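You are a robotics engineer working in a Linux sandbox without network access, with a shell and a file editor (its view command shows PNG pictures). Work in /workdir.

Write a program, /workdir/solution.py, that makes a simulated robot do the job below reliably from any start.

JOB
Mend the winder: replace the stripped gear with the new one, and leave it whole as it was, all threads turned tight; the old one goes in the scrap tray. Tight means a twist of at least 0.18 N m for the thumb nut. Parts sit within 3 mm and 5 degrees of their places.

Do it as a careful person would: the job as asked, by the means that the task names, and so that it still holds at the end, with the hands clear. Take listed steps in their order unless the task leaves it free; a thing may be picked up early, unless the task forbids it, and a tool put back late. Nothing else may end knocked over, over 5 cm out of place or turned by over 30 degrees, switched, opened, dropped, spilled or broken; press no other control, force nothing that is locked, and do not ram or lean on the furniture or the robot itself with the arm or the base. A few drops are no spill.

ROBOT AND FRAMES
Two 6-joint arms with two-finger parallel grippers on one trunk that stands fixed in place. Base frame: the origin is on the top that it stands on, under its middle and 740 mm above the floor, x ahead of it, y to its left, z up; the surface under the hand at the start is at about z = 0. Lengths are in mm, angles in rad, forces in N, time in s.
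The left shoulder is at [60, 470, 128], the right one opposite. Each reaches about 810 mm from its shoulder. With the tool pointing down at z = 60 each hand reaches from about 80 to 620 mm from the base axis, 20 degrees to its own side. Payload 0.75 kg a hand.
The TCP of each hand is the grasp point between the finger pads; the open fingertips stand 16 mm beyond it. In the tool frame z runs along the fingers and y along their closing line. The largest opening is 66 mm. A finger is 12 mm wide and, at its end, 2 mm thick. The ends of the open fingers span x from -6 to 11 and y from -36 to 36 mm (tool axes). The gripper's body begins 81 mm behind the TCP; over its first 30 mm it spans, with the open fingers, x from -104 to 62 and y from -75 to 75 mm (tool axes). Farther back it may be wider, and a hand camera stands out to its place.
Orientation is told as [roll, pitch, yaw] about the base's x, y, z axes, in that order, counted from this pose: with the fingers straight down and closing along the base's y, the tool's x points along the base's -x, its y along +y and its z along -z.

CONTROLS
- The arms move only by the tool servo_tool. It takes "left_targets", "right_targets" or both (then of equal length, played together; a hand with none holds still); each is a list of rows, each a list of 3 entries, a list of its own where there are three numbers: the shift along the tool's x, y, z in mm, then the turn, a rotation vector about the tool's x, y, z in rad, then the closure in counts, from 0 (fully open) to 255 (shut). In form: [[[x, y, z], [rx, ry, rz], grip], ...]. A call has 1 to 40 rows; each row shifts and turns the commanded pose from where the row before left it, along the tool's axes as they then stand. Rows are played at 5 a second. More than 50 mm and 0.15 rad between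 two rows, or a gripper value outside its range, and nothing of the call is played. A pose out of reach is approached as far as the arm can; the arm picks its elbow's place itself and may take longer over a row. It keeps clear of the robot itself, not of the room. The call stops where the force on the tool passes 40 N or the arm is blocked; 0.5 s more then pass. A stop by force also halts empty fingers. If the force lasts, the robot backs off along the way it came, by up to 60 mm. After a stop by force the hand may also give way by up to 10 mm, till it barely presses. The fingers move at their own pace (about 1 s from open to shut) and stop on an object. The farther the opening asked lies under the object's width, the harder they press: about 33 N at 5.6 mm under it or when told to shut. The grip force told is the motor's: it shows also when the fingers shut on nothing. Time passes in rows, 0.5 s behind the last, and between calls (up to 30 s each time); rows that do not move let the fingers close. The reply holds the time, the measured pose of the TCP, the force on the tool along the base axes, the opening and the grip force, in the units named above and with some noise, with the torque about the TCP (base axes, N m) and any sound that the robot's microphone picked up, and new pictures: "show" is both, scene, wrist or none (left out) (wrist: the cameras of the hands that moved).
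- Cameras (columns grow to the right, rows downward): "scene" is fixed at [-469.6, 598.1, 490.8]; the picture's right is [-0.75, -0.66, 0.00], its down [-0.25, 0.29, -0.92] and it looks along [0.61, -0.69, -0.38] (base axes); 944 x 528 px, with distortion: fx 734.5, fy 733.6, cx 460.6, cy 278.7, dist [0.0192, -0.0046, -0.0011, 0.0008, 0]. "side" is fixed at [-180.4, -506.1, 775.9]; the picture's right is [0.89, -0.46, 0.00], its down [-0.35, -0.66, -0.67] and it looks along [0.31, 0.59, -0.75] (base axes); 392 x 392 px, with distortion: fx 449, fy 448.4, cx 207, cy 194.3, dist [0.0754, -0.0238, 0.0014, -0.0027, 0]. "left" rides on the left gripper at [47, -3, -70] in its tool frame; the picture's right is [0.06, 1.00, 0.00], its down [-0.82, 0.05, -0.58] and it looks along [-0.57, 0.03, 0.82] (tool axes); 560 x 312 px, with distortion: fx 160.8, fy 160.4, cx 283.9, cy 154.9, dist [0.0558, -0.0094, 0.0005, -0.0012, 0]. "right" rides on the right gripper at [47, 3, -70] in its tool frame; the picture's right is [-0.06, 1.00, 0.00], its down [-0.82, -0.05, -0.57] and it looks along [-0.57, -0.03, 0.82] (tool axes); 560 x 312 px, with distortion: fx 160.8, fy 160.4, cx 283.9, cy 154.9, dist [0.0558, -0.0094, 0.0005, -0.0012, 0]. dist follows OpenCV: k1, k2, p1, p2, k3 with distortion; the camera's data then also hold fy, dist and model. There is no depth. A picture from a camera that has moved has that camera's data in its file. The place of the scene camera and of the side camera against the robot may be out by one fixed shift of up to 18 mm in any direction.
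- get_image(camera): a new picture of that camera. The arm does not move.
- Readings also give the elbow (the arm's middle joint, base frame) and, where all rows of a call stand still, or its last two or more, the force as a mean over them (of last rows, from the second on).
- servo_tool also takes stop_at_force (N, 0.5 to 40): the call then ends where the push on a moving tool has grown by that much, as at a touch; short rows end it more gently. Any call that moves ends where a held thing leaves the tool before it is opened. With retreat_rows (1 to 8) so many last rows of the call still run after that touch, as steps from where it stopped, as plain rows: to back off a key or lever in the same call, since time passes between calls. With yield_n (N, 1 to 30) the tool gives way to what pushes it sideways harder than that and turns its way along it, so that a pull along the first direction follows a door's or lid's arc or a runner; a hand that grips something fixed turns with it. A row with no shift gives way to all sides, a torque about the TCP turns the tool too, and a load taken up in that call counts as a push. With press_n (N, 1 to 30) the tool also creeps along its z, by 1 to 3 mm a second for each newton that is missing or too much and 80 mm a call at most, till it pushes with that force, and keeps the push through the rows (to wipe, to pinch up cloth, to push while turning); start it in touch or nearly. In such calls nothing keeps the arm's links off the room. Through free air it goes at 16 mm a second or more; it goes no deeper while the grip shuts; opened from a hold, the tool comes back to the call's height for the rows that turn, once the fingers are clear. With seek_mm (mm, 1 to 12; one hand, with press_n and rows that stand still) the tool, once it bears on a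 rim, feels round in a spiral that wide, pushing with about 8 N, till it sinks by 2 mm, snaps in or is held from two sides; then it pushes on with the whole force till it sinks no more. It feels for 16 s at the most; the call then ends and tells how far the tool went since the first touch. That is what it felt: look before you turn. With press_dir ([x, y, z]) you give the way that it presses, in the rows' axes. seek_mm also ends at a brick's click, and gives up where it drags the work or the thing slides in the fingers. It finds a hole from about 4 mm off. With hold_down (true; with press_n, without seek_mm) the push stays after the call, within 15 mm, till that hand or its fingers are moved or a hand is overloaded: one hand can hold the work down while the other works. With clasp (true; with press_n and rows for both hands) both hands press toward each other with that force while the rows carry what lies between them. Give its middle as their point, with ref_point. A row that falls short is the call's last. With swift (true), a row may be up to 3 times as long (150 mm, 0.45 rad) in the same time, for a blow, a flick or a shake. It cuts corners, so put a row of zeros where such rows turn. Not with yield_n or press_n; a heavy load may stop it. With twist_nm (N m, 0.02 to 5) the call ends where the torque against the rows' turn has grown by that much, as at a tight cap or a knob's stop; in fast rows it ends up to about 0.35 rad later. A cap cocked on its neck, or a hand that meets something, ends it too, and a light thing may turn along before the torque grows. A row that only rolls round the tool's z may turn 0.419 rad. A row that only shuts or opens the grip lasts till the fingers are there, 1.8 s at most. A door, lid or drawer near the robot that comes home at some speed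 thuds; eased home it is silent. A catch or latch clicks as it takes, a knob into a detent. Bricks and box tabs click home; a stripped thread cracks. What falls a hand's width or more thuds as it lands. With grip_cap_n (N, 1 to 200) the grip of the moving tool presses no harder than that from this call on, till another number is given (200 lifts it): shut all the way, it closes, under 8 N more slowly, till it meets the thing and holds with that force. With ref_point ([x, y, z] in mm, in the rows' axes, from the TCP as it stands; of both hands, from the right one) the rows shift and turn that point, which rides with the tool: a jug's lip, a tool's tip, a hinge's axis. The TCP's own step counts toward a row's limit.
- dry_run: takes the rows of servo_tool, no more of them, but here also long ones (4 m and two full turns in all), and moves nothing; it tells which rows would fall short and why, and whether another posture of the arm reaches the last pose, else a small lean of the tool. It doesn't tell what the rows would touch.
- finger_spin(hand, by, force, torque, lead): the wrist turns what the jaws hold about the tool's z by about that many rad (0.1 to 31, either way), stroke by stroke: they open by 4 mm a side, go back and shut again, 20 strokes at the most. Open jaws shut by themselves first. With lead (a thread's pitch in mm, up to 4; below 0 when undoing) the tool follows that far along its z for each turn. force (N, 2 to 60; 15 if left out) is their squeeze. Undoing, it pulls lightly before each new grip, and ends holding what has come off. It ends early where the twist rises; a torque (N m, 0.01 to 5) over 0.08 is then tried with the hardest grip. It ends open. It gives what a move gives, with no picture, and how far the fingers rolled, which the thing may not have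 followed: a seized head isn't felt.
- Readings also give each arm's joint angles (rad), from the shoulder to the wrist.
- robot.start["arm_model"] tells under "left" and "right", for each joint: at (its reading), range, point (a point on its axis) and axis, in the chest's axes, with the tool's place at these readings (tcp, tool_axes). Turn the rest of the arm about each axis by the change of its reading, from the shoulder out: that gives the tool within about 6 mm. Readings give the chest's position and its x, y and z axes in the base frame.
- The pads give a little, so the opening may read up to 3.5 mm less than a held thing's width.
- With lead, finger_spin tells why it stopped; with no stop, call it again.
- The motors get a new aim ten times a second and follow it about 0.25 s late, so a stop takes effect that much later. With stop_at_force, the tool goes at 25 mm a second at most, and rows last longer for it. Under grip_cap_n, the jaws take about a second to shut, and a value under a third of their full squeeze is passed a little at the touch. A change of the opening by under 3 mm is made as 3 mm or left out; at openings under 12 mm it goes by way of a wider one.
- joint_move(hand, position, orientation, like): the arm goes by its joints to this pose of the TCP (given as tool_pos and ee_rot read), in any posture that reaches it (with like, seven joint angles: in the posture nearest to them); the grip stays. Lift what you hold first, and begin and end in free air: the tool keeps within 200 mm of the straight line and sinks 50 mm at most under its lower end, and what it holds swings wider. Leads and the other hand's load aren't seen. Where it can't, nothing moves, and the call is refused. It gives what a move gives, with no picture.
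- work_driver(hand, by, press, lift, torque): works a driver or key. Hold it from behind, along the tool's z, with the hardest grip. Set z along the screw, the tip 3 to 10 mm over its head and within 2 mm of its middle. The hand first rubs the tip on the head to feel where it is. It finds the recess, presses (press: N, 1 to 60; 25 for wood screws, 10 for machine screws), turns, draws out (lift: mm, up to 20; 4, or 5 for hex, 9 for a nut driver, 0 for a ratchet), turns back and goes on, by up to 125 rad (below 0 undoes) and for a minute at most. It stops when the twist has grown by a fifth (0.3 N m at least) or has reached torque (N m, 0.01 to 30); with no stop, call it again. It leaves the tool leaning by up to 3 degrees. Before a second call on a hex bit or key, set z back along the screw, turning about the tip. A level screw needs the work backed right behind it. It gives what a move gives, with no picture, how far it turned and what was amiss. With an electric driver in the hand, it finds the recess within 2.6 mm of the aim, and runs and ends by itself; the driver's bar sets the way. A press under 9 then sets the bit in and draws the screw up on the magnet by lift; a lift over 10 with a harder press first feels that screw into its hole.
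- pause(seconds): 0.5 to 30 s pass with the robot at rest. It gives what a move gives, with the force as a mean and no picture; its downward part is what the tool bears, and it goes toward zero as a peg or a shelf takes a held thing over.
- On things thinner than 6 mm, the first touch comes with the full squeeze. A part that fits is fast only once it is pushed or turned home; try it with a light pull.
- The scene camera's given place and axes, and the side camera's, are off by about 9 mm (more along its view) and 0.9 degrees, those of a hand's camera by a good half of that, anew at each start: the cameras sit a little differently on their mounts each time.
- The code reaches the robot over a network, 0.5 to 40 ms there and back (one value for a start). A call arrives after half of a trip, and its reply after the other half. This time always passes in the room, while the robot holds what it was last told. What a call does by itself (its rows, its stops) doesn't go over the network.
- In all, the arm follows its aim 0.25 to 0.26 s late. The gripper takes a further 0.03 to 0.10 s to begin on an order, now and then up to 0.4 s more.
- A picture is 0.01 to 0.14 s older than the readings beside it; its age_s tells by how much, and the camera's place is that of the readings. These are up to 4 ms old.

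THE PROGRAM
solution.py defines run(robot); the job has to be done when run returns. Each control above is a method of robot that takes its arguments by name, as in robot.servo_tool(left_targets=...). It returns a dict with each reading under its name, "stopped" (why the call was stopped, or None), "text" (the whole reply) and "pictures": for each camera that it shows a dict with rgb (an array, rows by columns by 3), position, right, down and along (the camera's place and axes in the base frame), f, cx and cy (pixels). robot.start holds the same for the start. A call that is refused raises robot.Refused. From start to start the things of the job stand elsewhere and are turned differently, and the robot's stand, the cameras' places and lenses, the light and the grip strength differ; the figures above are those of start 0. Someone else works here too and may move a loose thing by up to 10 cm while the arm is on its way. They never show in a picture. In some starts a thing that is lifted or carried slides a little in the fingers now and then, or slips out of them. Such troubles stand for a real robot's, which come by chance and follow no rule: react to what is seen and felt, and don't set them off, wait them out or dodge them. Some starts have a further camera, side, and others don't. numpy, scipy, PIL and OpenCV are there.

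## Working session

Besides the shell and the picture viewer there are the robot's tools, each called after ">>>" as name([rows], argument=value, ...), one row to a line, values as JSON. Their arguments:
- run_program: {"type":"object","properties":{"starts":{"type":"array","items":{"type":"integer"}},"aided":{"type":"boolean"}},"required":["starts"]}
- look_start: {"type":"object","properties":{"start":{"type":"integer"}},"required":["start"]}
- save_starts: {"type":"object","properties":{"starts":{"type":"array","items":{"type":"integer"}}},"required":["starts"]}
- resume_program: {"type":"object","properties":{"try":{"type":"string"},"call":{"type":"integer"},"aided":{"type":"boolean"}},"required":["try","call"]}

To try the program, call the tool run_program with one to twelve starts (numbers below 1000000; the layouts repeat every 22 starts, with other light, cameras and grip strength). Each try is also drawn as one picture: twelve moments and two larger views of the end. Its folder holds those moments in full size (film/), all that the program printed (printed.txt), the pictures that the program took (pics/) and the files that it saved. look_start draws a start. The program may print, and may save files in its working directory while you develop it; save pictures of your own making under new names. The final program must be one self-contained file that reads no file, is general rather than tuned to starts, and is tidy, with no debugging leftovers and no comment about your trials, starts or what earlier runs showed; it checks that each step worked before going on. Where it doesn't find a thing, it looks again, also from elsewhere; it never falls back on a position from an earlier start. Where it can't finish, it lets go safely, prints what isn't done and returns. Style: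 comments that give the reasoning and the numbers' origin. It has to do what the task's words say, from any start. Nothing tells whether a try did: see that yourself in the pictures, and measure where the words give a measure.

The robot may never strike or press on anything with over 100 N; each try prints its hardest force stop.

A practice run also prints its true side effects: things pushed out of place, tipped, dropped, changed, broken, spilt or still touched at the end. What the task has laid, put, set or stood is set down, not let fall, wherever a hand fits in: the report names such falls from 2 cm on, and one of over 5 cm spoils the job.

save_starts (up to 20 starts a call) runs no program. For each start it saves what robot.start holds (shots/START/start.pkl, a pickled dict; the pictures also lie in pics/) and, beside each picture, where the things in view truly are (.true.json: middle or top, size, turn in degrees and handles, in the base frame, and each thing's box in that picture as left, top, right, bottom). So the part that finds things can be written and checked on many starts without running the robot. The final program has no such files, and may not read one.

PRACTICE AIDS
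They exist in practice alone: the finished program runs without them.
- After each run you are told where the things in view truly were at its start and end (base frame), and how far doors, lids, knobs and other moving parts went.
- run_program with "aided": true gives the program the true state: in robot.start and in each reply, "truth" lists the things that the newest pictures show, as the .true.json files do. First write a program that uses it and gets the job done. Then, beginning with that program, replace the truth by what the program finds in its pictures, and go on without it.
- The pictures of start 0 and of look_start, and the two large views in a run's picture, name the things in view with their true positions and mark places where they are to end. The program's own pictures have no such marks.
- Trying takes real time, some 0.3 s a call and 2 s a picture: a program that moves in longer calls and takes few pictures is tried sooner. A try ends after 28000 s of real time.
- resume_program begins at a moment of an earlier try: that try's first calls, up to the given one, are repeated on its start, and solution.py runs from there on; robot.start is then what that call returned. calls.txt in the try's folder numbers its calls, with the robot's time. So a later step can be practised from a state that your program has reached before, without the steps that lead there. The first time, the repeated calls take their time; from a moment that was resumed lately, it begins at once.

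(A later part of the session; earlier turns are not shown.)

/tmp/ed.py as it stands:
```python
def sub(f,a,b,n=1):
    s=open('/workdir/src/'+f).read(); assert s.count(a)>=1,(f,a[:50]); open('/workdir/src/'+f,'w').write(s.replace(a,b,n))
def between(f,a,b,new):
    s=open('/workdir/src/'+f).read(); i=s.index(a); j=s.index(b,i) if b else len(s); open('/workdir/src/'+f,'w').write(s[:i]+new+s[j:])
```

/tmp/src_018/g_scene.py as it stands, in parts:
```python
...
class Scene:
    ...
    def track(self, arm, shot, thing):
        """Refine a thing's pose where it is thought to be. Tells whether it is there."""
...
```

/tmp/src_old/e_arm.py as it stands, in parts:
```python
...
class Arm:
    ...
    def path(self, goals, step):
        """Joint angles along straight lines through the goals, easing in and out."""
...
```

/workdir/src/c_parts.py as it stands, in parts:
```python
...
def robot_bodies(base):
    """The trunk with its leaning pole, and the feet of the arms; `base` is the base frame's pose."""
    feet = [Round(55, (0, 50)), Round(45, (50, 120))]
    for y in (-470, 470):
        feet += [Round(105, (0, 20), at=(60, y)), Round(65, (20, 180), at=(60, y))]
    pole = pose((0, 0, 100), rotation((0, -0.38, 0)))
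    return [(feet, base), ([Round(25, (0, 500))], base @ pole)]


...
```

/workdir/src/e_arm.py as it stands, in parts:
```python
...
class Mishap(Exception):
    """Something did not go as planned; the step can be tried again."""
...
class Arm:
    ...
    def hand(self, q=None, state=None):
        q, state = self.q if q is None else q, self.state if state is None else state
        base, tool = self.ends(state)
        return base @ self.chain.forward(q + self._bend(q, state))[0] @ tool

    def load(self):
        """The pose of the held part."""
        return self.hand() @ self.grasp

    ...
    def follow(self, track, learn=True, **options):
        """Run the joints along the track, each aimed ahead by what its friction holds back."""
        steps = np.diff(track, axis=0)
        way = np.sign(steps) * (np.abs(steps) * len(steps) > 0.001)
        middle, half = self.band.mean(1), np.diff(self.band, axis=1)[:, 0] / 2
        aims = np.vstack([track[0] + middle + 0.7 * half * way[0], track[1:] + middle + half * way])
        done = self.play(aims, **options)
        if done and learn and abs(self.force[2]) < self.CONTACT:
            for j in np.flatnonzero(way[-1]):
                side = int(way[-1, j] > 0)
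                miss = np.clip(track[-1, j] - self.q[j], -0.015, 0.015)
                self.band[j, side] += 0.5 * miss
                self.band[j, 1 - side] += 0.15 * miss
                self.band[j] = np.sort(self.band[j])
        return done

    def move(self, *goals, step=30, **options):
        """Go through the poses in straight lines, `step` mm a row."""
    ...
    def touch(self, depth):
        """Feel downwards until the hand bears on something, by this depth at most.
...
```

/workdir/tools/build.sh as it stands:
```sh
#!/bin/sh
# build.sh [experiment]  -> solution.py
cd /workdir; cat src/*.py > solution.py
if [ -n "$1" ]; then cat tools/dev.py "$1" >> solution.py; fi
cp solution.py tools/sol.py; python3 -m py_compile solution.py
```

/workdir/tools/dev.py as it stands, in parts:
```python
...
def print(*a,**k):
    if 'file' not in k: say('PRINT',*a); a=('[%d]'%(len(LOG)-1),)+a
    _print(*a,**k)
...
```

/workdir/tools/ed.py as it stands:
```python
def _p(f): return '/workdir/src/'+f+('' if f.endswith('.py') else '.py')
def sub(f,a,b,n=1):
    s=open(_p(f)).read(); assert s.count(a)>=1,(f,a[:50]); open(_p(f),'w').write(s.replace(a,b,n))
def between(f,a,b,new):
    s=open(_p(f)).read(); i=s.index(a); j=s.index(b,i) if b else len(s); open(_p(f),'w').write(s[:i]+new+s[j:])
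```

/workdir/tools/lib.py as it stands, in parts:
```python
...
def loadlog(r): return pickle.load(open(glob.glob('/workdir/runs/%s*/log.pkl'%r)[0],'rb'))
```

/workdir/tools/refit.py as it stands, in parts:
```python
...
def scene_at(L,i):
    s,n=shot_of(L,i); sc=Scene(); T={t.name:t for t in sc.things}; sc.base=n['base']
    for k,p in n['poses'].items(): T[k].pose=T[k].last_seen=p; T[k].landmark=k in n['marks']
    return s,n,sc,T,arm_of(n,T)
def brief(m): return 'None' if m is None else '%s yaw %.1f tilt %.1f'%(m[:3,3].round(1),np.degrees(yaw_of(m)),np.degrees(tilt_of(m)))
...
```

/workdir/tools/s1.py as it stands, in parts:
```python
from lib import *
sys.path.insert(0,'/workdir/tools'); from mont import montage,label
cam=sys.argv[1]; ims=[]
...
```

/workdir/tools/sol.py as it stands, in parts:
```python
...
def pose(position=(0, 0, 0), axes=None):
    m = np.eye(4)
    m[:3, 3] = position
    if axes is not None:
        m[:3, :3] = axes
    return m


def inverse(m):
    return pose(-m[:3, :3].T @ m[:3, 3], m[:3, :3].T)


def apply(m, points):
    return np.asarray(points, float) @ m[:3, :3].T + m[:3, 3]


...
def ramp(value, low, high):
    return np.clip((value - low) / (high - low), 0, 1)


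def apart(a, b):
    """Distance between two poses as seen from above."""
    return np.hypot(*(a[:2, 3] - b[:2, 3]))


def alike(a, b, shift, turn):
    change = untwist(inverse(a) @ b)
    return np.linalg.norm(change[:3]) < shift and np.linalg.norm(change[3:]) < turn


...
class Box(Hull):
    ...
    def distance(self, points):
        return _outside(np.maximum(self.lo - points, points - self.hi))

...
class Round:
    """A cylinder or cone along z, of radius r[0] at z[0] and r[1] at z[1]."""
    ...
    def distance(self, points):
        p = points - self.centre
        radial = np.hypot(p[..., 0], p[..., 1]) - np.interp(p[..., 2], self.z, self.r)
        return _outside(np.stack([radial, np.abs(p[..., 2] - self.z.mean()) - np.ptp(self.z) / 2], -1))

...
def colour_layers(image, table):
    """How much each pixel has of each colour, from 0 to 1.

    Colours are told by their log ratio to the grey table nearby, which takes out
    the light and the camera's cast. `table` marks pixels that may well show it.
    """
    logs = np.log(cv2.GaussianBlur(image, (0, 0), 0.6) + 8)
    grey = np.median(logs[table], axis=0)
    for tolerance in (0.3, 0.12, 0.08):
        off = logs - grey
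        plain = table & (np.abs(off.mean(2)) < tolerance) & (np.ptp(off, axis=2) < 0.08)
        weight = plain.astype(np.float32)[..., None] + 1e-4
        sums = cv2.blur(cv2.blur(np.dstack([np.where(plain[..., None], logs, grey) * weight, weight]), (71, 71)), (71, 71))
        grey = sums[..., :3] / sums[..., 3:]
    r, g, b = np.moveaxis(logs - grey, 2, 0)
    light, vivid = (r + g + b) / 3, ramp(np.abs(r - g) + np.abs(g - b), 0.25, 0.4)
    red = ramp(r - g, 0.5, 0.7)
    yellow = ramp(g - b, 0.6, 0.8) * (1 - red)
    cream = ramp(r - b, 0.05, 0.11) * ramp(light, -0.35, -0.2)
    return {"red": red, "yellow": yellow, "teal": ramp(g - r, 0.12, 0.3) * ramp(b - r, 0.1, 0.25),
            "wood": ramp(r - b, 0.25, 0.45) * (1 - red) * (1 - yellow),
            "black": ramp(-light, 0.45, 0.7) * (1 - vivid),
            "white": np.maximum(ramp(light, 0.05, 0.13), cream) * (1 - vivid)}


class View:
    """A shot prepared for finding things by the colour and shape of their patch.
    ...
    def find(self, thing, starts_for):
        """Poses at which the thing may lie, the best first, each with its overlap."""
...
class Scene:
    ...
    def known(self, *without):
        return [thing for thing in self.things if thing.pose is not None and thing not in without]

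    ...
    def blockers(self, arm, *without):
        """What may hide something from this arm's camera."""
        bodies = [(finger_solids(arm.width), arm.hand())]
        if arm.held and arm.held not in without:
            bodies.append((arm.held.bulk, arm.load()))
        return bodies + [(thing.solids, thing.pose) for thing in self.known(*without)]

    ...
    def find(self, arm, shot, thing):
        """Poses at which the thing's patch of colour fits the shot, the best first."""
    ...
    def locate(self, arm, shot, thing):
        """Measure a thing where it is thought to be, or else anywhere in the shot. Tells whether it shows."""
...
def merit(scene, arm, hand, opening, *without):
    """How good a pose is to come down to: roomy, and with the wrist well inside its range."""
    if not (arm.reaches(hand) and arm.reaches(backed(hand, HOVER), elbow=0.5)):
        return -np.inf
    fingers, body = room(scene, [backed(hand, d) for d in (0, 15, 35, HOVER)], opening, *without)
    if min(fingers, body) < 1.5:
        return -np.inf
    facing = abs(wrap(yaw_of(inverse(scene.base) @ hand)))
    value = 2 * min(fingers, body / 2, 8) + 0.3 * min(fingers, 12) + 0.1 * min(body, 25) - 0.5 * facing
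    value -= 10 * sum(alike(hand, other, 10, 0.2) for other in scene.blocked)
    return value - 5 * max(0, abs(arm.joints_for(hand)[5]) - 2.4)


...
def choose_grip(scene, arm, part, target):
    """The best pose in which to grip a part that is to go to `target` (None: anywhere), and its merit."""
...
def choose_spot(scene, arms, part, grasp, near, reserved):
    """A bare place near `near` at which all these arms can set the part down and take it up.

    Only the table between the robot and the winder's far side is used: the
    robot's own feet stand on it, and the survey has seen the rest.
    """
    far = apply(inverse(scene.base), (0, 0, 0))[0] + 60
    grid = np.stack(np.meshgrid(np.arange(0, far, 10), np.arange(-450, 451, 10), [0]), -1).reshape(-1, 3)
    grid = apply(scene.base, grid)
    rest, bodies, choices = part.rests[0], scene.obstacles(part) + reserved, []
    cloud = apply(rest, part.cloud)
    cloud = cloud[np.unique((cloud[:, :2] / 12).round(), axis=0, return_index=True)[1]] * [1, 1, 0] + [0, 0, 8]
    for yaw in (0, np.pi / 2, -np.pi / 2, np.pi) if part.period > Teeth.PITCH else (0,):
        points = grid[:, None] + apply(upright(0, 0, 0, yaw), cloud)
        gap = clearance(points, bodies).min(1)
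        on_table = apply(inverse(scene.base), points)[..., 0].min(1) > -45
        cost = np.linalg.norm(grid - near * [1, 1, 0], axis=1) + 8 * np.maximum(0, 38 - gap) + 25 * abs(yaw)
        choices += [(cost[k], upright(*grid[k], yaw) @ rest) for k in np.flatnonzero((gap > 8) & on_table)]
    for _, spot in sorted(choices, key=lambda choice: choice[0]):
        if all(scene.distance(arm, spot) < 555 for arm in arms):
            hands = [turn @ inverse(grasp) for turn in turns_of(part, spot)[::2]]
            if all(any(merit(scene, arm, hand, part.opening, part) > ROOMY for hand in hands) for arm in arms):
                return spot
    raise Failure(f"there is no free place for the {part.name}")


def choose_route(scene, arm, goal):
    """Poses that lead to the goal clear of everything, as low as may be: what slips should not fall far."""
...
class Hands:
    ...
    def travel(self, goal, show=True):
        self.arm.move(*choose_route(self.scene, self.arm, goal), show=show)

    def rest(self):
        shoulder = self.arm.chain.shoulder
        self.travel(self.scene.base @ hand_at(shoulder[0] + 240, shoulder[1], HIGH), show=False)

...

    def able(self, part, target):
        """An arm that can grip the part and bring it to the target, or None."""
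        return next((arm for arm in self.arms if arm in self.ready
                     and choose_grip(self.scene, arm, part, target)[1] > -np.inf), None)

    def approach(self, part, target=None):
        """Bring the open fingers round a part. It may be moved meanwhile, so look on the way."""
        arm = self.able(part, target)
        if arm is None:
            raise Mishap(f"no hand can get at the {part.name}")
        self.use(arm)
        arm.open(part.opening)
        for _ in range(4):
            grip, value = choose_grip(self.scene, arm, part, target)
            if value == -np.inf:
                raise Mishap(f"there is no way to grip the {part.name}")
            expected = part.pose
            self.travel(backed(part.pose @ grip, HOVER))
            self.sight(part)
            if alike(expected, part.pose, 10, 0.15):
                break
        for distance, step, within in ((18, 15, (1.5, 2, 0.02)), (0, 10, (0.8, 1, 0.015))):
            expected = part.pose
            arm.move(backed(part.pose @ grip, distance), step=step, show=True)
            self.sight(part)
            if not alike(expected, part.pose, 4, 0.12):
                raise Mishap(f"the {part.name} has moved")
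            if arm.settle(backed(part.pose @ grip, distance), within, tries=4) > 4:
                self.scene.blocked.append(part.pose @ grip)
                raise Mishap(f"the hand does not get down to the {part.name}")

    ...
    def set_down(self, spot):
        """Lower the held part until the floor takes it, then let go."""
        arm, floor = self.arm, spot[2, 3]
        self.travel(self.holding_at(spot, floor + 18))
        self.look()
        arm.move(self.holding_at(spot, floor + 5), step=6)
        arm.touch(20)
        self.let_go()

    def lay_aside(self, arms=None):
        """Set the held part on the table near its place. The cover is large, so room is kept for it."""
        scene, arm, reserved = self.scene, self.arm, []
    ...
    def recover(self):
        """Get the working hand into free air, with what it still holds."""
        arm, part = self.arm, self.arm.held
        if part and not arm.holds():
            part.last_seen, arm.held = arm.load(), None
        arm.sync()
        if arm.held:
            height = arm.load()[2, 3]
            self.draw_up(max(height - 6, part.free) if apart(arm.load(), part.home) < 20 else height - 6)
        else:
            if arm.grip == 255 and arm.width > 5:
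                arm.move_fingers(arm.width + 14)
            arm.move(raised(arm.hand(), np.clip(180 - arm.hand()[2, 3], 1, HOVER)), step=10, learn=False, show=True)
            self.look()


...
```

```bash
cd /workdir && cat > /tmp/p.py <<'E'
import sys; sys.path.insert(0,'/workdir/tools')
from ed import *
sub('f_look','''    yellow = ramp(g - b, 0.6, 0.8) * (1 - red)
''','''    warm = ramp(r - b, 0.25, 0.45) * (1 - red)
    brassy = ramp(g - b - 2.5 * (r - g), -0.04, 0.04)  # g - b is 3.7 times r - g for brass, 1.6 times for wood
''')
sub('f_look','''    return {"red": red, "yellow": yellow, "teal": ramp(g - r, 0.12, 0.3) * ramp(b - r, 0.1, 0.25),
            "wood": ramp(r - b, 0.25, 0.45) * (1 - red) * (1 - yellow),
''','''    return {"red": red, "yellow": warm * brassy, "wood": warm * (1 - brassy),
            "teal": ramp(g - r, 0.12, 0.3) * ramp(b - r, 0.1, 0.25),
''')
sub('c_parts','Round(65, (20, 180), at=(60, y))','Round(95, (20, 250), at=(60, y))')
sub('c_parts','''    """The trunk with its leaning pole, and the feet of the arms; `base` is the base frame's pose."""''',
'''    """The trunk with its leaning pole, and the arms' feet with the margin that the robot keeps from them."""''')
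sub('e_arm','''        if done and learn and abs(self.force[2]) < self.CONTACT:
            for j in np.flatnonzero(way[-1]):
                side = int(way[-1, j] > 0)
                miss = np.clip(track[-1, j] - self.q[j], -0.015, 0.015)
''','''        misses = track[-1] - self.q
        if done and learn and abs(self.force[2]) < self.CONTACT and np.abs(misses).max() < 0.03:
            for j in np.flatnonzero(way[-1]):
                side, miss = int(way[-1, j] > 0), np.clip(misses[j], -0.015, 0.015)
''')
sub('i_job','''        self.arm.move(*choose_route(self.scene, self.arm, goal), show=show)
''','''        self.arm.move(*choose_route(self.scene, self.arm, goal), show=show)
        if not alike(self.arm.hand(), goal, 15, 0.15):
            self.scene.blocked.append(goal)
            raise Mishap("the hand does not get to its place")
''')
sub('h_plan','''    value -= 10 * sum(alike(hand, other, 10, 0.2) for other in scene.blocked)
''','''    value -= 10 * sum(apart(hand, other) < 25 and alike(hand, other, 80, 0.2) for other in scene.blocked)
''')
between('i_job','    def able(','    def approach(','''    def able(self, part, target):
        """An arm that can grip the part and bring it to the target, or None. The less it is stretched, the better."""
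        def stretch(arm):
            places = [where for where in (part.pose, target) if where is not None]
            return max(self.scene.distance(arm, where) for where in places) + 70 * (arm is not self.arms[0])

        return next((arm for arm in sorted(self.ready, key=stretch)
                     if choose_grip(self.scene, arm, part, target)[1] > -np.inf), None)

''')
sub('i_job','''        if arm is None:
            raise Mishap''','''        if arm is None:
            part.pose = None  # it has to be looked at again
            raise Mishap''')
sub('i_job','''        arm.touch(20)
''','''        arm.touch(20)
        if arm.load()[2, 3] > floor + 8:
            self.scene.blocked.append(arm.hand())
            raise Mishap(f"the {arm.held.name} does not get down to its place")
''')
sub('i_job','''            if arm.grip == 255 and arm.width > 5:
''','''            if arm.grip == 255:
''')
sub('h_plan','''    Only the table between the robot and the winder's far side is used: the
    robot's own feet stand on it, and the survey has seen the rest.
    """
    far = apply(inverse(scene.base), (0, 0, 0))[0] + 60''','''    Only the table from the robot to a little beyond the winder is used: the
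    robot's own feet stand on it, and the survey has seen the rest.
    """
    far = apply(inverse(scene.base), (0, 0, 0))[0] + (60 if scene.leaflet.pose is None else 120)''')
E
python3 /tmp/p.py && tools/build.sh /tmp/e0.py && cd tools && cat > /tmp/q.py <<'E'
import sys; sys.path.insert(0,'/workdir/tools')
from refit import *
L=loadlog('020_start10')
for i in(186,187,189,190,192,195,198):
    s,n,sc,T,a=scene_at(L,i); t=sc.nut; t.last_seen=np.eye(4)
    covers=sc.blockers(a,*sc.known())+robot_bodies(sc.base)
    v=View(s,covers,[(o.solids,o.pose) for o in sc.known(t,sc.leaflet)])
    print(i,[('%.2f'%x,w[:3,3].round()) for x,w in v.find(t,sc.starts)][:2],sc.locate(a,s,t),brief(t.pose))
E
python3 /tmp/q.py; cd ..; for r in 020_start0 020_start5; do grep -E "bear|heard|touch|seek|roll -0.01" runs/$r/trace.txt | cut -c1-150; done
```

```text
186 [('0.94', array([-103.,   45.,    0.]))] True [-103.5   44.9   -0.6] yaw -1.8 tilt 0.4
187 [('0.92', array([-103.,   46.,    0.]))] True [-103.6   45.3   -0.9] yaw 2.9 tilt 0.2
189 [('0.93', array([-104.,   45.,    0.]))] True [-102.8   45.5   -0.7] yaw -3.4 tilt 0.3
190 [('0.92', array([-103.,   46.,    0.]))] True [-103.1   45.8   -0.6] yaw -0.3 tilt 0.2
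192 [('0.92', array([-102.,   44.,    0.]))] True [-103.1   45.2   -0.5] yaw -0.0 tilt 0.2
195 [('0.89', array([-103.,   45.,    0.]))] True [-103.2   46.6   -0.9] yaw 2.5 tilt 0.9
198 [] False None
[22] bear -8 hand [  2.2 -45.8 141.8] yaw -0.00 w 30.8 F [  0.6   0.3 -18.6] Tz -0.03 load [ -0.6 -43.8  72.4]
[23]   > heard: pop
[23] bear -11 hand [  2.6 -47.6 157.6] yaw 0.00 w 30.8 F [  4.5 -21.7   2. ] Tz -0.05 load [  0.1 -47.7  88.1]
[30] touch 20.0 hand [ -5.8 177.1  69.8] yaw -0.00 w 30.8 F [ 0.6 -2.4 19.2] Tz 0.02 load [ -7.8 177.6   0. ]
[40]   > heard: pop
[45] touch 20.0 hand [ 57.9 167.   25.3] yaw -2.89 w 22.5 F [ 2.5 -0.8 13.2] Tz -0.07 load [ 53.  167.2   4.2]
[99] touch 20.0 hand [-67.2 157.2  19.3] yaw -0.13 w 26.0 F [-0.4  0.8 12.6] Tz 0.06 load [-66.1 157.2  -1. ]
[112] touch 20.0 hand [-134.7  146.3   44.4] yaw -0.78 w 27.1 F [-0.2 -1.2 15.5] Tz -0.01 load [-135.7  147.2    0.2]
[126] touch 20.0 hand [ -0.6 292.1  34. ] yaw 0.11 w 20.0 F [-2.7  3.3 18.2] Tz 0.02 load [ -2.  290.3   5.7]
[147] touch 57.8 hand [ 1.9  3.4 96.4] yaw 1.53 w 19.8 F [ 1.5  6.8 17.2] Tz 0.02 load [ 2.2  2.1 67.5]
[148]   > the right tool went since the first touch: [-2.0, -3.3, -9.0]
[148]   > stopped in row 3 (right hand): it sank and bears again, or is held from two sides; the commanded pose is now the measured one
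[149] seek hand [-0.3  0.2 87.5] yaw 1.53 w 19.3 F [-0.6 -1.6  6.9] Tz 0.00 load [ 0.  -0.6 58.5]
[150] touch 48.5 hand [-0.2  0.2 87.5] yaw 1.53 w 19.3 F [ 0.9  4.7 15.1] Tz 0.00 load [ 0.1 -0.6 58.5]
[151]   > the right tool went since the first touch: [0.2, 0.7, -40.4]
[151]   > stopped in row 3 (right hand): it sank and bears again, or is held from two sides; the commanded pose is now the measured one
[152] seek hand [ 0.4  0.8 47.1] yaw 1.53 w 19.3 F [-0.3 -1.6  8.1] Tz -0.02 load [ 0.7 -0.3 18.1]
[153] touch 8.1 hand [ 0.5  0.8 47.1] yaw 1.53 w 19.3 F [-0.1  2.6 13.2] Tz -0.04 load [ 0.8 -0.3 18.1]
[190] touch 45.1 hand [ 1.7 -1.7 63.9] yaw -0.79 w 27.1 F [ 1.7 -2.5  8. ] Tz 0.04 load [ 0.3 -0.7 17.8]
[211] touch 8.8 hand [ 0.2 -0.5 85.8] yaw 1.29 w 25.1 F [  1.9 -10.5  17.1] Tz -0.03 load [-0.1 -1.  65.5]
[260] roll -0.01 True hand [-0.   1.  78.7] yaw -0.62 w 24.6 F [0.3 2.4 0.6] Tz 0.02
[261] roll -0.01 True hand [-0.   1.  78.7] yaw -0.62 w 24.6 F [ 0.3 -1.3  0.5] Tz 0.21
[262] roll -0.01 True hand [-0.   1.  78.7] yaw -0.63 w 24.6 F [-1.7  9.4  0.7] Tz 0.26
[263] roll -0.01 True hand [-0.   1.  78.7] yaw -0.64 w 24.6 F [-0.5  7.6  1.1] Tz 0.31
[285] touch 16.8 hand [ 1.4 58.1 84.5] yaw -1.30 w 22.1 F [ 0.2 -5.9 15.4] Tz -0.01 load [ 0.6 60.5 65.3]
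[286] bear 8.0 hand [ 1.2 58.1 84.5] yaw -1.30 w 22.1 F [-2.1  2.6 13.7] Tz 0.00 load [ 0.4 60.5 65.3]
[287] bear 10.5 hand [ 1.2 58.3 84.5] yaw -1.30 w 22.1 F [-1.2  9.1 11.6] Tz 0.02 load [ 0.4 60.7 65.3]
[288] bear 13.0 hand [ 1.2 58.5 84.4] yaw -1.30 w 22.1 F [-0.1  1.  18.4] Tz 0.05 load [ 0.4 60.9 65.2]
[289] bear 15.5 hand [ 1.3 58.6 84.4] yaw -1.30 w 22.1 F [-2.1  1.1 20.3] Tz 0.02 load [ 0.5 61.  65.2]
[290] bear 18.0 hand [ 1.3 58.8 84.3] yaw -1.30 w 22.1 F [ 0.6  0.1 23.1] Tz 0.02 load [ 0.5 61.2 65.1]
[291]   > heard: snap
[291] bear 20.5 hand [ 1.2 59.1 83.9] yaw -1.30 w 21.9 F [ 1.  -7.1 24.3] Tz 0.00 load [ 0.4 61.5 64.7]
[320] touch 20.0 hand [  2.1 -44.6 128.9] yaw -0.00 w 30.8 F [  3.2 -18.8   8.2] Tz -0.01 load [  0.1 -45.8  59.6]
[330] touch 12.0 hand [  3.7 -46.6 157. ] yaw -0.01 w 0.0 F [  3.2 -20.3  15.1] Tz -0.08
[337] touch 12.0 hand [  4.9 -43.6 157.4] yaw -0.00 w 0.0 F [  4.7 -23.9   9.1] Tz -0.04
[344] touch 12.0 hand [  3.8 -43.8 157.3] yaw -0.01 w 0.0 F [  3.6 -23.7   9.2] Tz 0.01
[345] bear 8.0 hand [  4.  -43.9 157.2] yaw -0.00 w 0.0 F [-2.2 14.   7.2] Tz 0.06
[346] bear 10.5 hand [  3.9 -43.6 157.2] yaw -0.00 w 0.0 F [-3.3 14.7  9.4] Tz 0.01
[347] bear 13.0 hand [  4.  -43.7 157.1] yaw -0.00 w 0.0 F [ 0.3 -3.7 21.3] Tz 0.00
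[348] bear 15.5 hand [  4.1 -43.5 157.1] yaw -0.01 w 0.0 F [-2.2 18.2 13.8] Tz -0.01
[349] bear 18.0 hand [  4.1 -43.5 157.1] yaw -0.01 w 0.0 F [-1.5  4.6 20.4] Tz 0.04
[350] bear 20.5 hand [  4.2 -43.  157.1] yaw -0.01 w 0.0 F [-3.4 16.3 18. ] Tz 0.02
[351]   > heard: snap
[351] bear 23.0 hand [  4.  -43.2 156.1] yaw -0.01 w 0.0 F [  1.9 -13.   37.1] Tz 0.00
[355] cpu {'align': 8.1, 'find_mount': 0.2, '__init__': 0.2, 'sync': 0.0, 'choose_route': 9.8, 'move': 2.7, 'find': 2.3, 'fix': 5.4, 'locate': 6.2, 'a
[18] bear -8 hand [  72.4 -203.7   37.5] yaw -0.30 w 20.4 F [-0.6 -1.4 -7.7] Tz 0.04 load [  70.2 -203.5    8.4]
[25] touch 20.0 hand [-112.7  -81.4   28.7] yaw -0.53 w 20.0 F [ 0.   5.7 12.4] Tz 0.08 load [-114.6  -80.3    0.1]
[34]   > heard: pop
[41] touch 20.0 hand [-102.8 -171.3   69.2] yaw 0.01 w 30.8 F [  1.5 -21.4  11.3] Tz 0.01 load [-103.8 -171.3   -0.6]
[51]   > heard: pop
[57] touch 20.0 hand [ -4.4 181.9  23. ] yaw 2.84 w 22.4 F [-1.2 -0.5 14.9] Tz 0.16 load [  2.2 181.6   3.7]
[119] touch 20.0 hand [-107.1  219.7   17.3] yaw -0.43 w 25.2 F [-3.6  0.8 17.6] Tz 0.13 load [-106.4  219.4   -0.7]
[138] touch 20.0 hand [-144.    60.6   45.2] yaw 0.77 w 27.2 F [-1.2 -2.4 16.3] Tz -0.03 load [-146.5   58.4    0.1]
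[153] touch 20.0 hand [ -0.2 292.7  32.3] yaw 0.04 w 19.8 F [ 0.   2.3 16.8] Tz 0.04 load [ -1.3 292.    4.5]
[171] touch 56.3 hand [ 1.2  1.8 85.8] yaw 1.25 w 19.6 F [-0.1 -5.1 14.7] Tz -0.01 load [ 0.7 -0.2 58.5]
[172]   > the left tool went since the first touch: [-0.7, 0.4, -40.5]
[172]   > stopped in row 3 (left hand): it sank and bears again, or is held from two sides; the commanded pose is now the measured one
[173] seek hand [ 0.5  2.  45.3] yaw 1.26 w 19.6 F [-0.7 -0.1  9.2] Tz -0.02 load [ 0.2 -0.5 18. ]
[175] touch 8.0 hand [ 0.6  1.8 45.3] yaw 1.26 w 19.6 F [ 0.5 -1.8 17.5] Tz -0.02 load [ 0.4 -0.7 18. ]
[206] touch 42.8 hand [ 1.1 -0.8 76.8] yaw -0.77 w 27.2 F [ 1.8 -5.4 13.3] Tz 0.05 load [-0.4  0.9 31.3]
[207]   > the left tool went since the first touch: [1.2, -0.1, -1.5]
[208] seek hand [ 2.9 -1.1 60.6] yaw -0.77 w 27.2 F [0.8 0.5 7.9] Tz 0.08 load [ 0.8  0.2 15.2]
[210] touch 6.9 hand [ 2.9 -1.  60.6] yaw -0.77 w 27.2 F [ 1.6 -4.5 20.5] Tz 0.10 load [ 0.8  0.1 15.2]
[226] touch 7.6 hand [-0.3 -0.  84.5] yaw 1.59 w 25.6 F [-0.5 -2.4 11.8] Tz 0.03 load [-0.4  0.3 65.6]
[273] roll -0.01 True hand [-0.3 -0.  78.1] yaw -0.26 w 24.8 F [-2.8  4.1 -1.7] Tz -0.04
[274] roll -0.01 True hand [-0.3 -0.  78.1] yaw -0.26 w 24.8 F [-2.6  3.2 -1.7] Tz 0.09
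[275] roll -0.01 True hand [-0.2 -0.  78.1] yaw -0.26 w 24.8 F [ 0.6 -3.3  1. ] Tz 0.35
[295] touch 18.5 hand [ 1.  58.4 85.1] yaw -1.25 w 22.4 F [ 0.5 -4.7 18.4] Tz 0.07 load [ 0.  59.  65.5]
[296] bear 8.0 hand [ 0.8 58.  85.2] yaw -1.25 w 22.4 F [ 3.2 -5.2 20.7] Tz 0.06 load [-0.3 58.6 65.6]
[297] bear 10.5 hand [ 0.5 57.9 85.2] yaw -1.25 w 22.4 F [ 0.9 -2.7 19.3] Tz 0.04 load [-0.6 58.5 65.6]
[298] bear 13.0 hand [ 0.4 58.  85.1] yaw -1.25 w 22.4 F [ 0.3  3.6 18.7] Tz 0.01 load [-0.7 58.6 65.5]
[299] bear 15.5 hand [ 0.3 58.1 85. ] yaw -1.25 w 22.4 F [-1.2  2.5 20.6] Tz 0.05 load [-0.8 58.7 65.4]
[300]   > heard: snap
[300] bear 18.0 hand [ 0.2 58.7 83.7] yaw -1.25 w 22.0 F [ 3.6 -3.9 26.2] Tz 0.08 load [-1.  59.3 64. ]
[327] touch 19.6 hand [  1.7 -45.5 128.5] yaw -0.00 w 30.8 F [  4.6 -11.2  18.1] Tz 0.04 load [ -0.2 -45.6  58.9]
[335] touch 12.0 hand [  4.  -44.9 156.6] yaw -0.00 w 0.0 F [ 1.6 -5.7 11.9] Tz -0.01
[336] bear 8.0 hand [  3.9 -45.9 156.4] yaw -0.00 w 0.0 F [  4.4 -11.1  22.2] Tz 0.03
[337] bear 10.5 hand [  3.5 -46.8 156.6] yaw -0.00 w 0.0 F [ 2.7 -7.5 21. ] Tz 0.05
[338] bear 13.0 hand [  3.5 -47.1 156.6] yaw -0.00 w 0.0 F [ 0.3 -0.8 18.9] Tz 0.01
[339] bear 15.5 hand [  3.2 -47.2 156.5] yaw -0.00 w 0.0 F [ 1.7 -2.3 22.6] Tz 0.01
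[340] bear 18.0 hand [  2.6 -47.3 156.4] yaw -0.00 w 0.0 F [ 0.8 -1.7 22.9] Tz -0.02
[341]   > heard: snap
[341] bear 20.5 hand [  2.6 -47.5 155.4] yaw 0.00 w 0.0 F [ 3.2 -2.6 27.9] Tz 0.04
[345] cpu {'align': 7.0, 'find_mount': 0.2, '__init__': 0.2, 'sync': 0.0, 'choose_route': 8.4, 'move': 2.8, 'find': 1.9, 'fix': 5.1, 'align_thing': 4.
```

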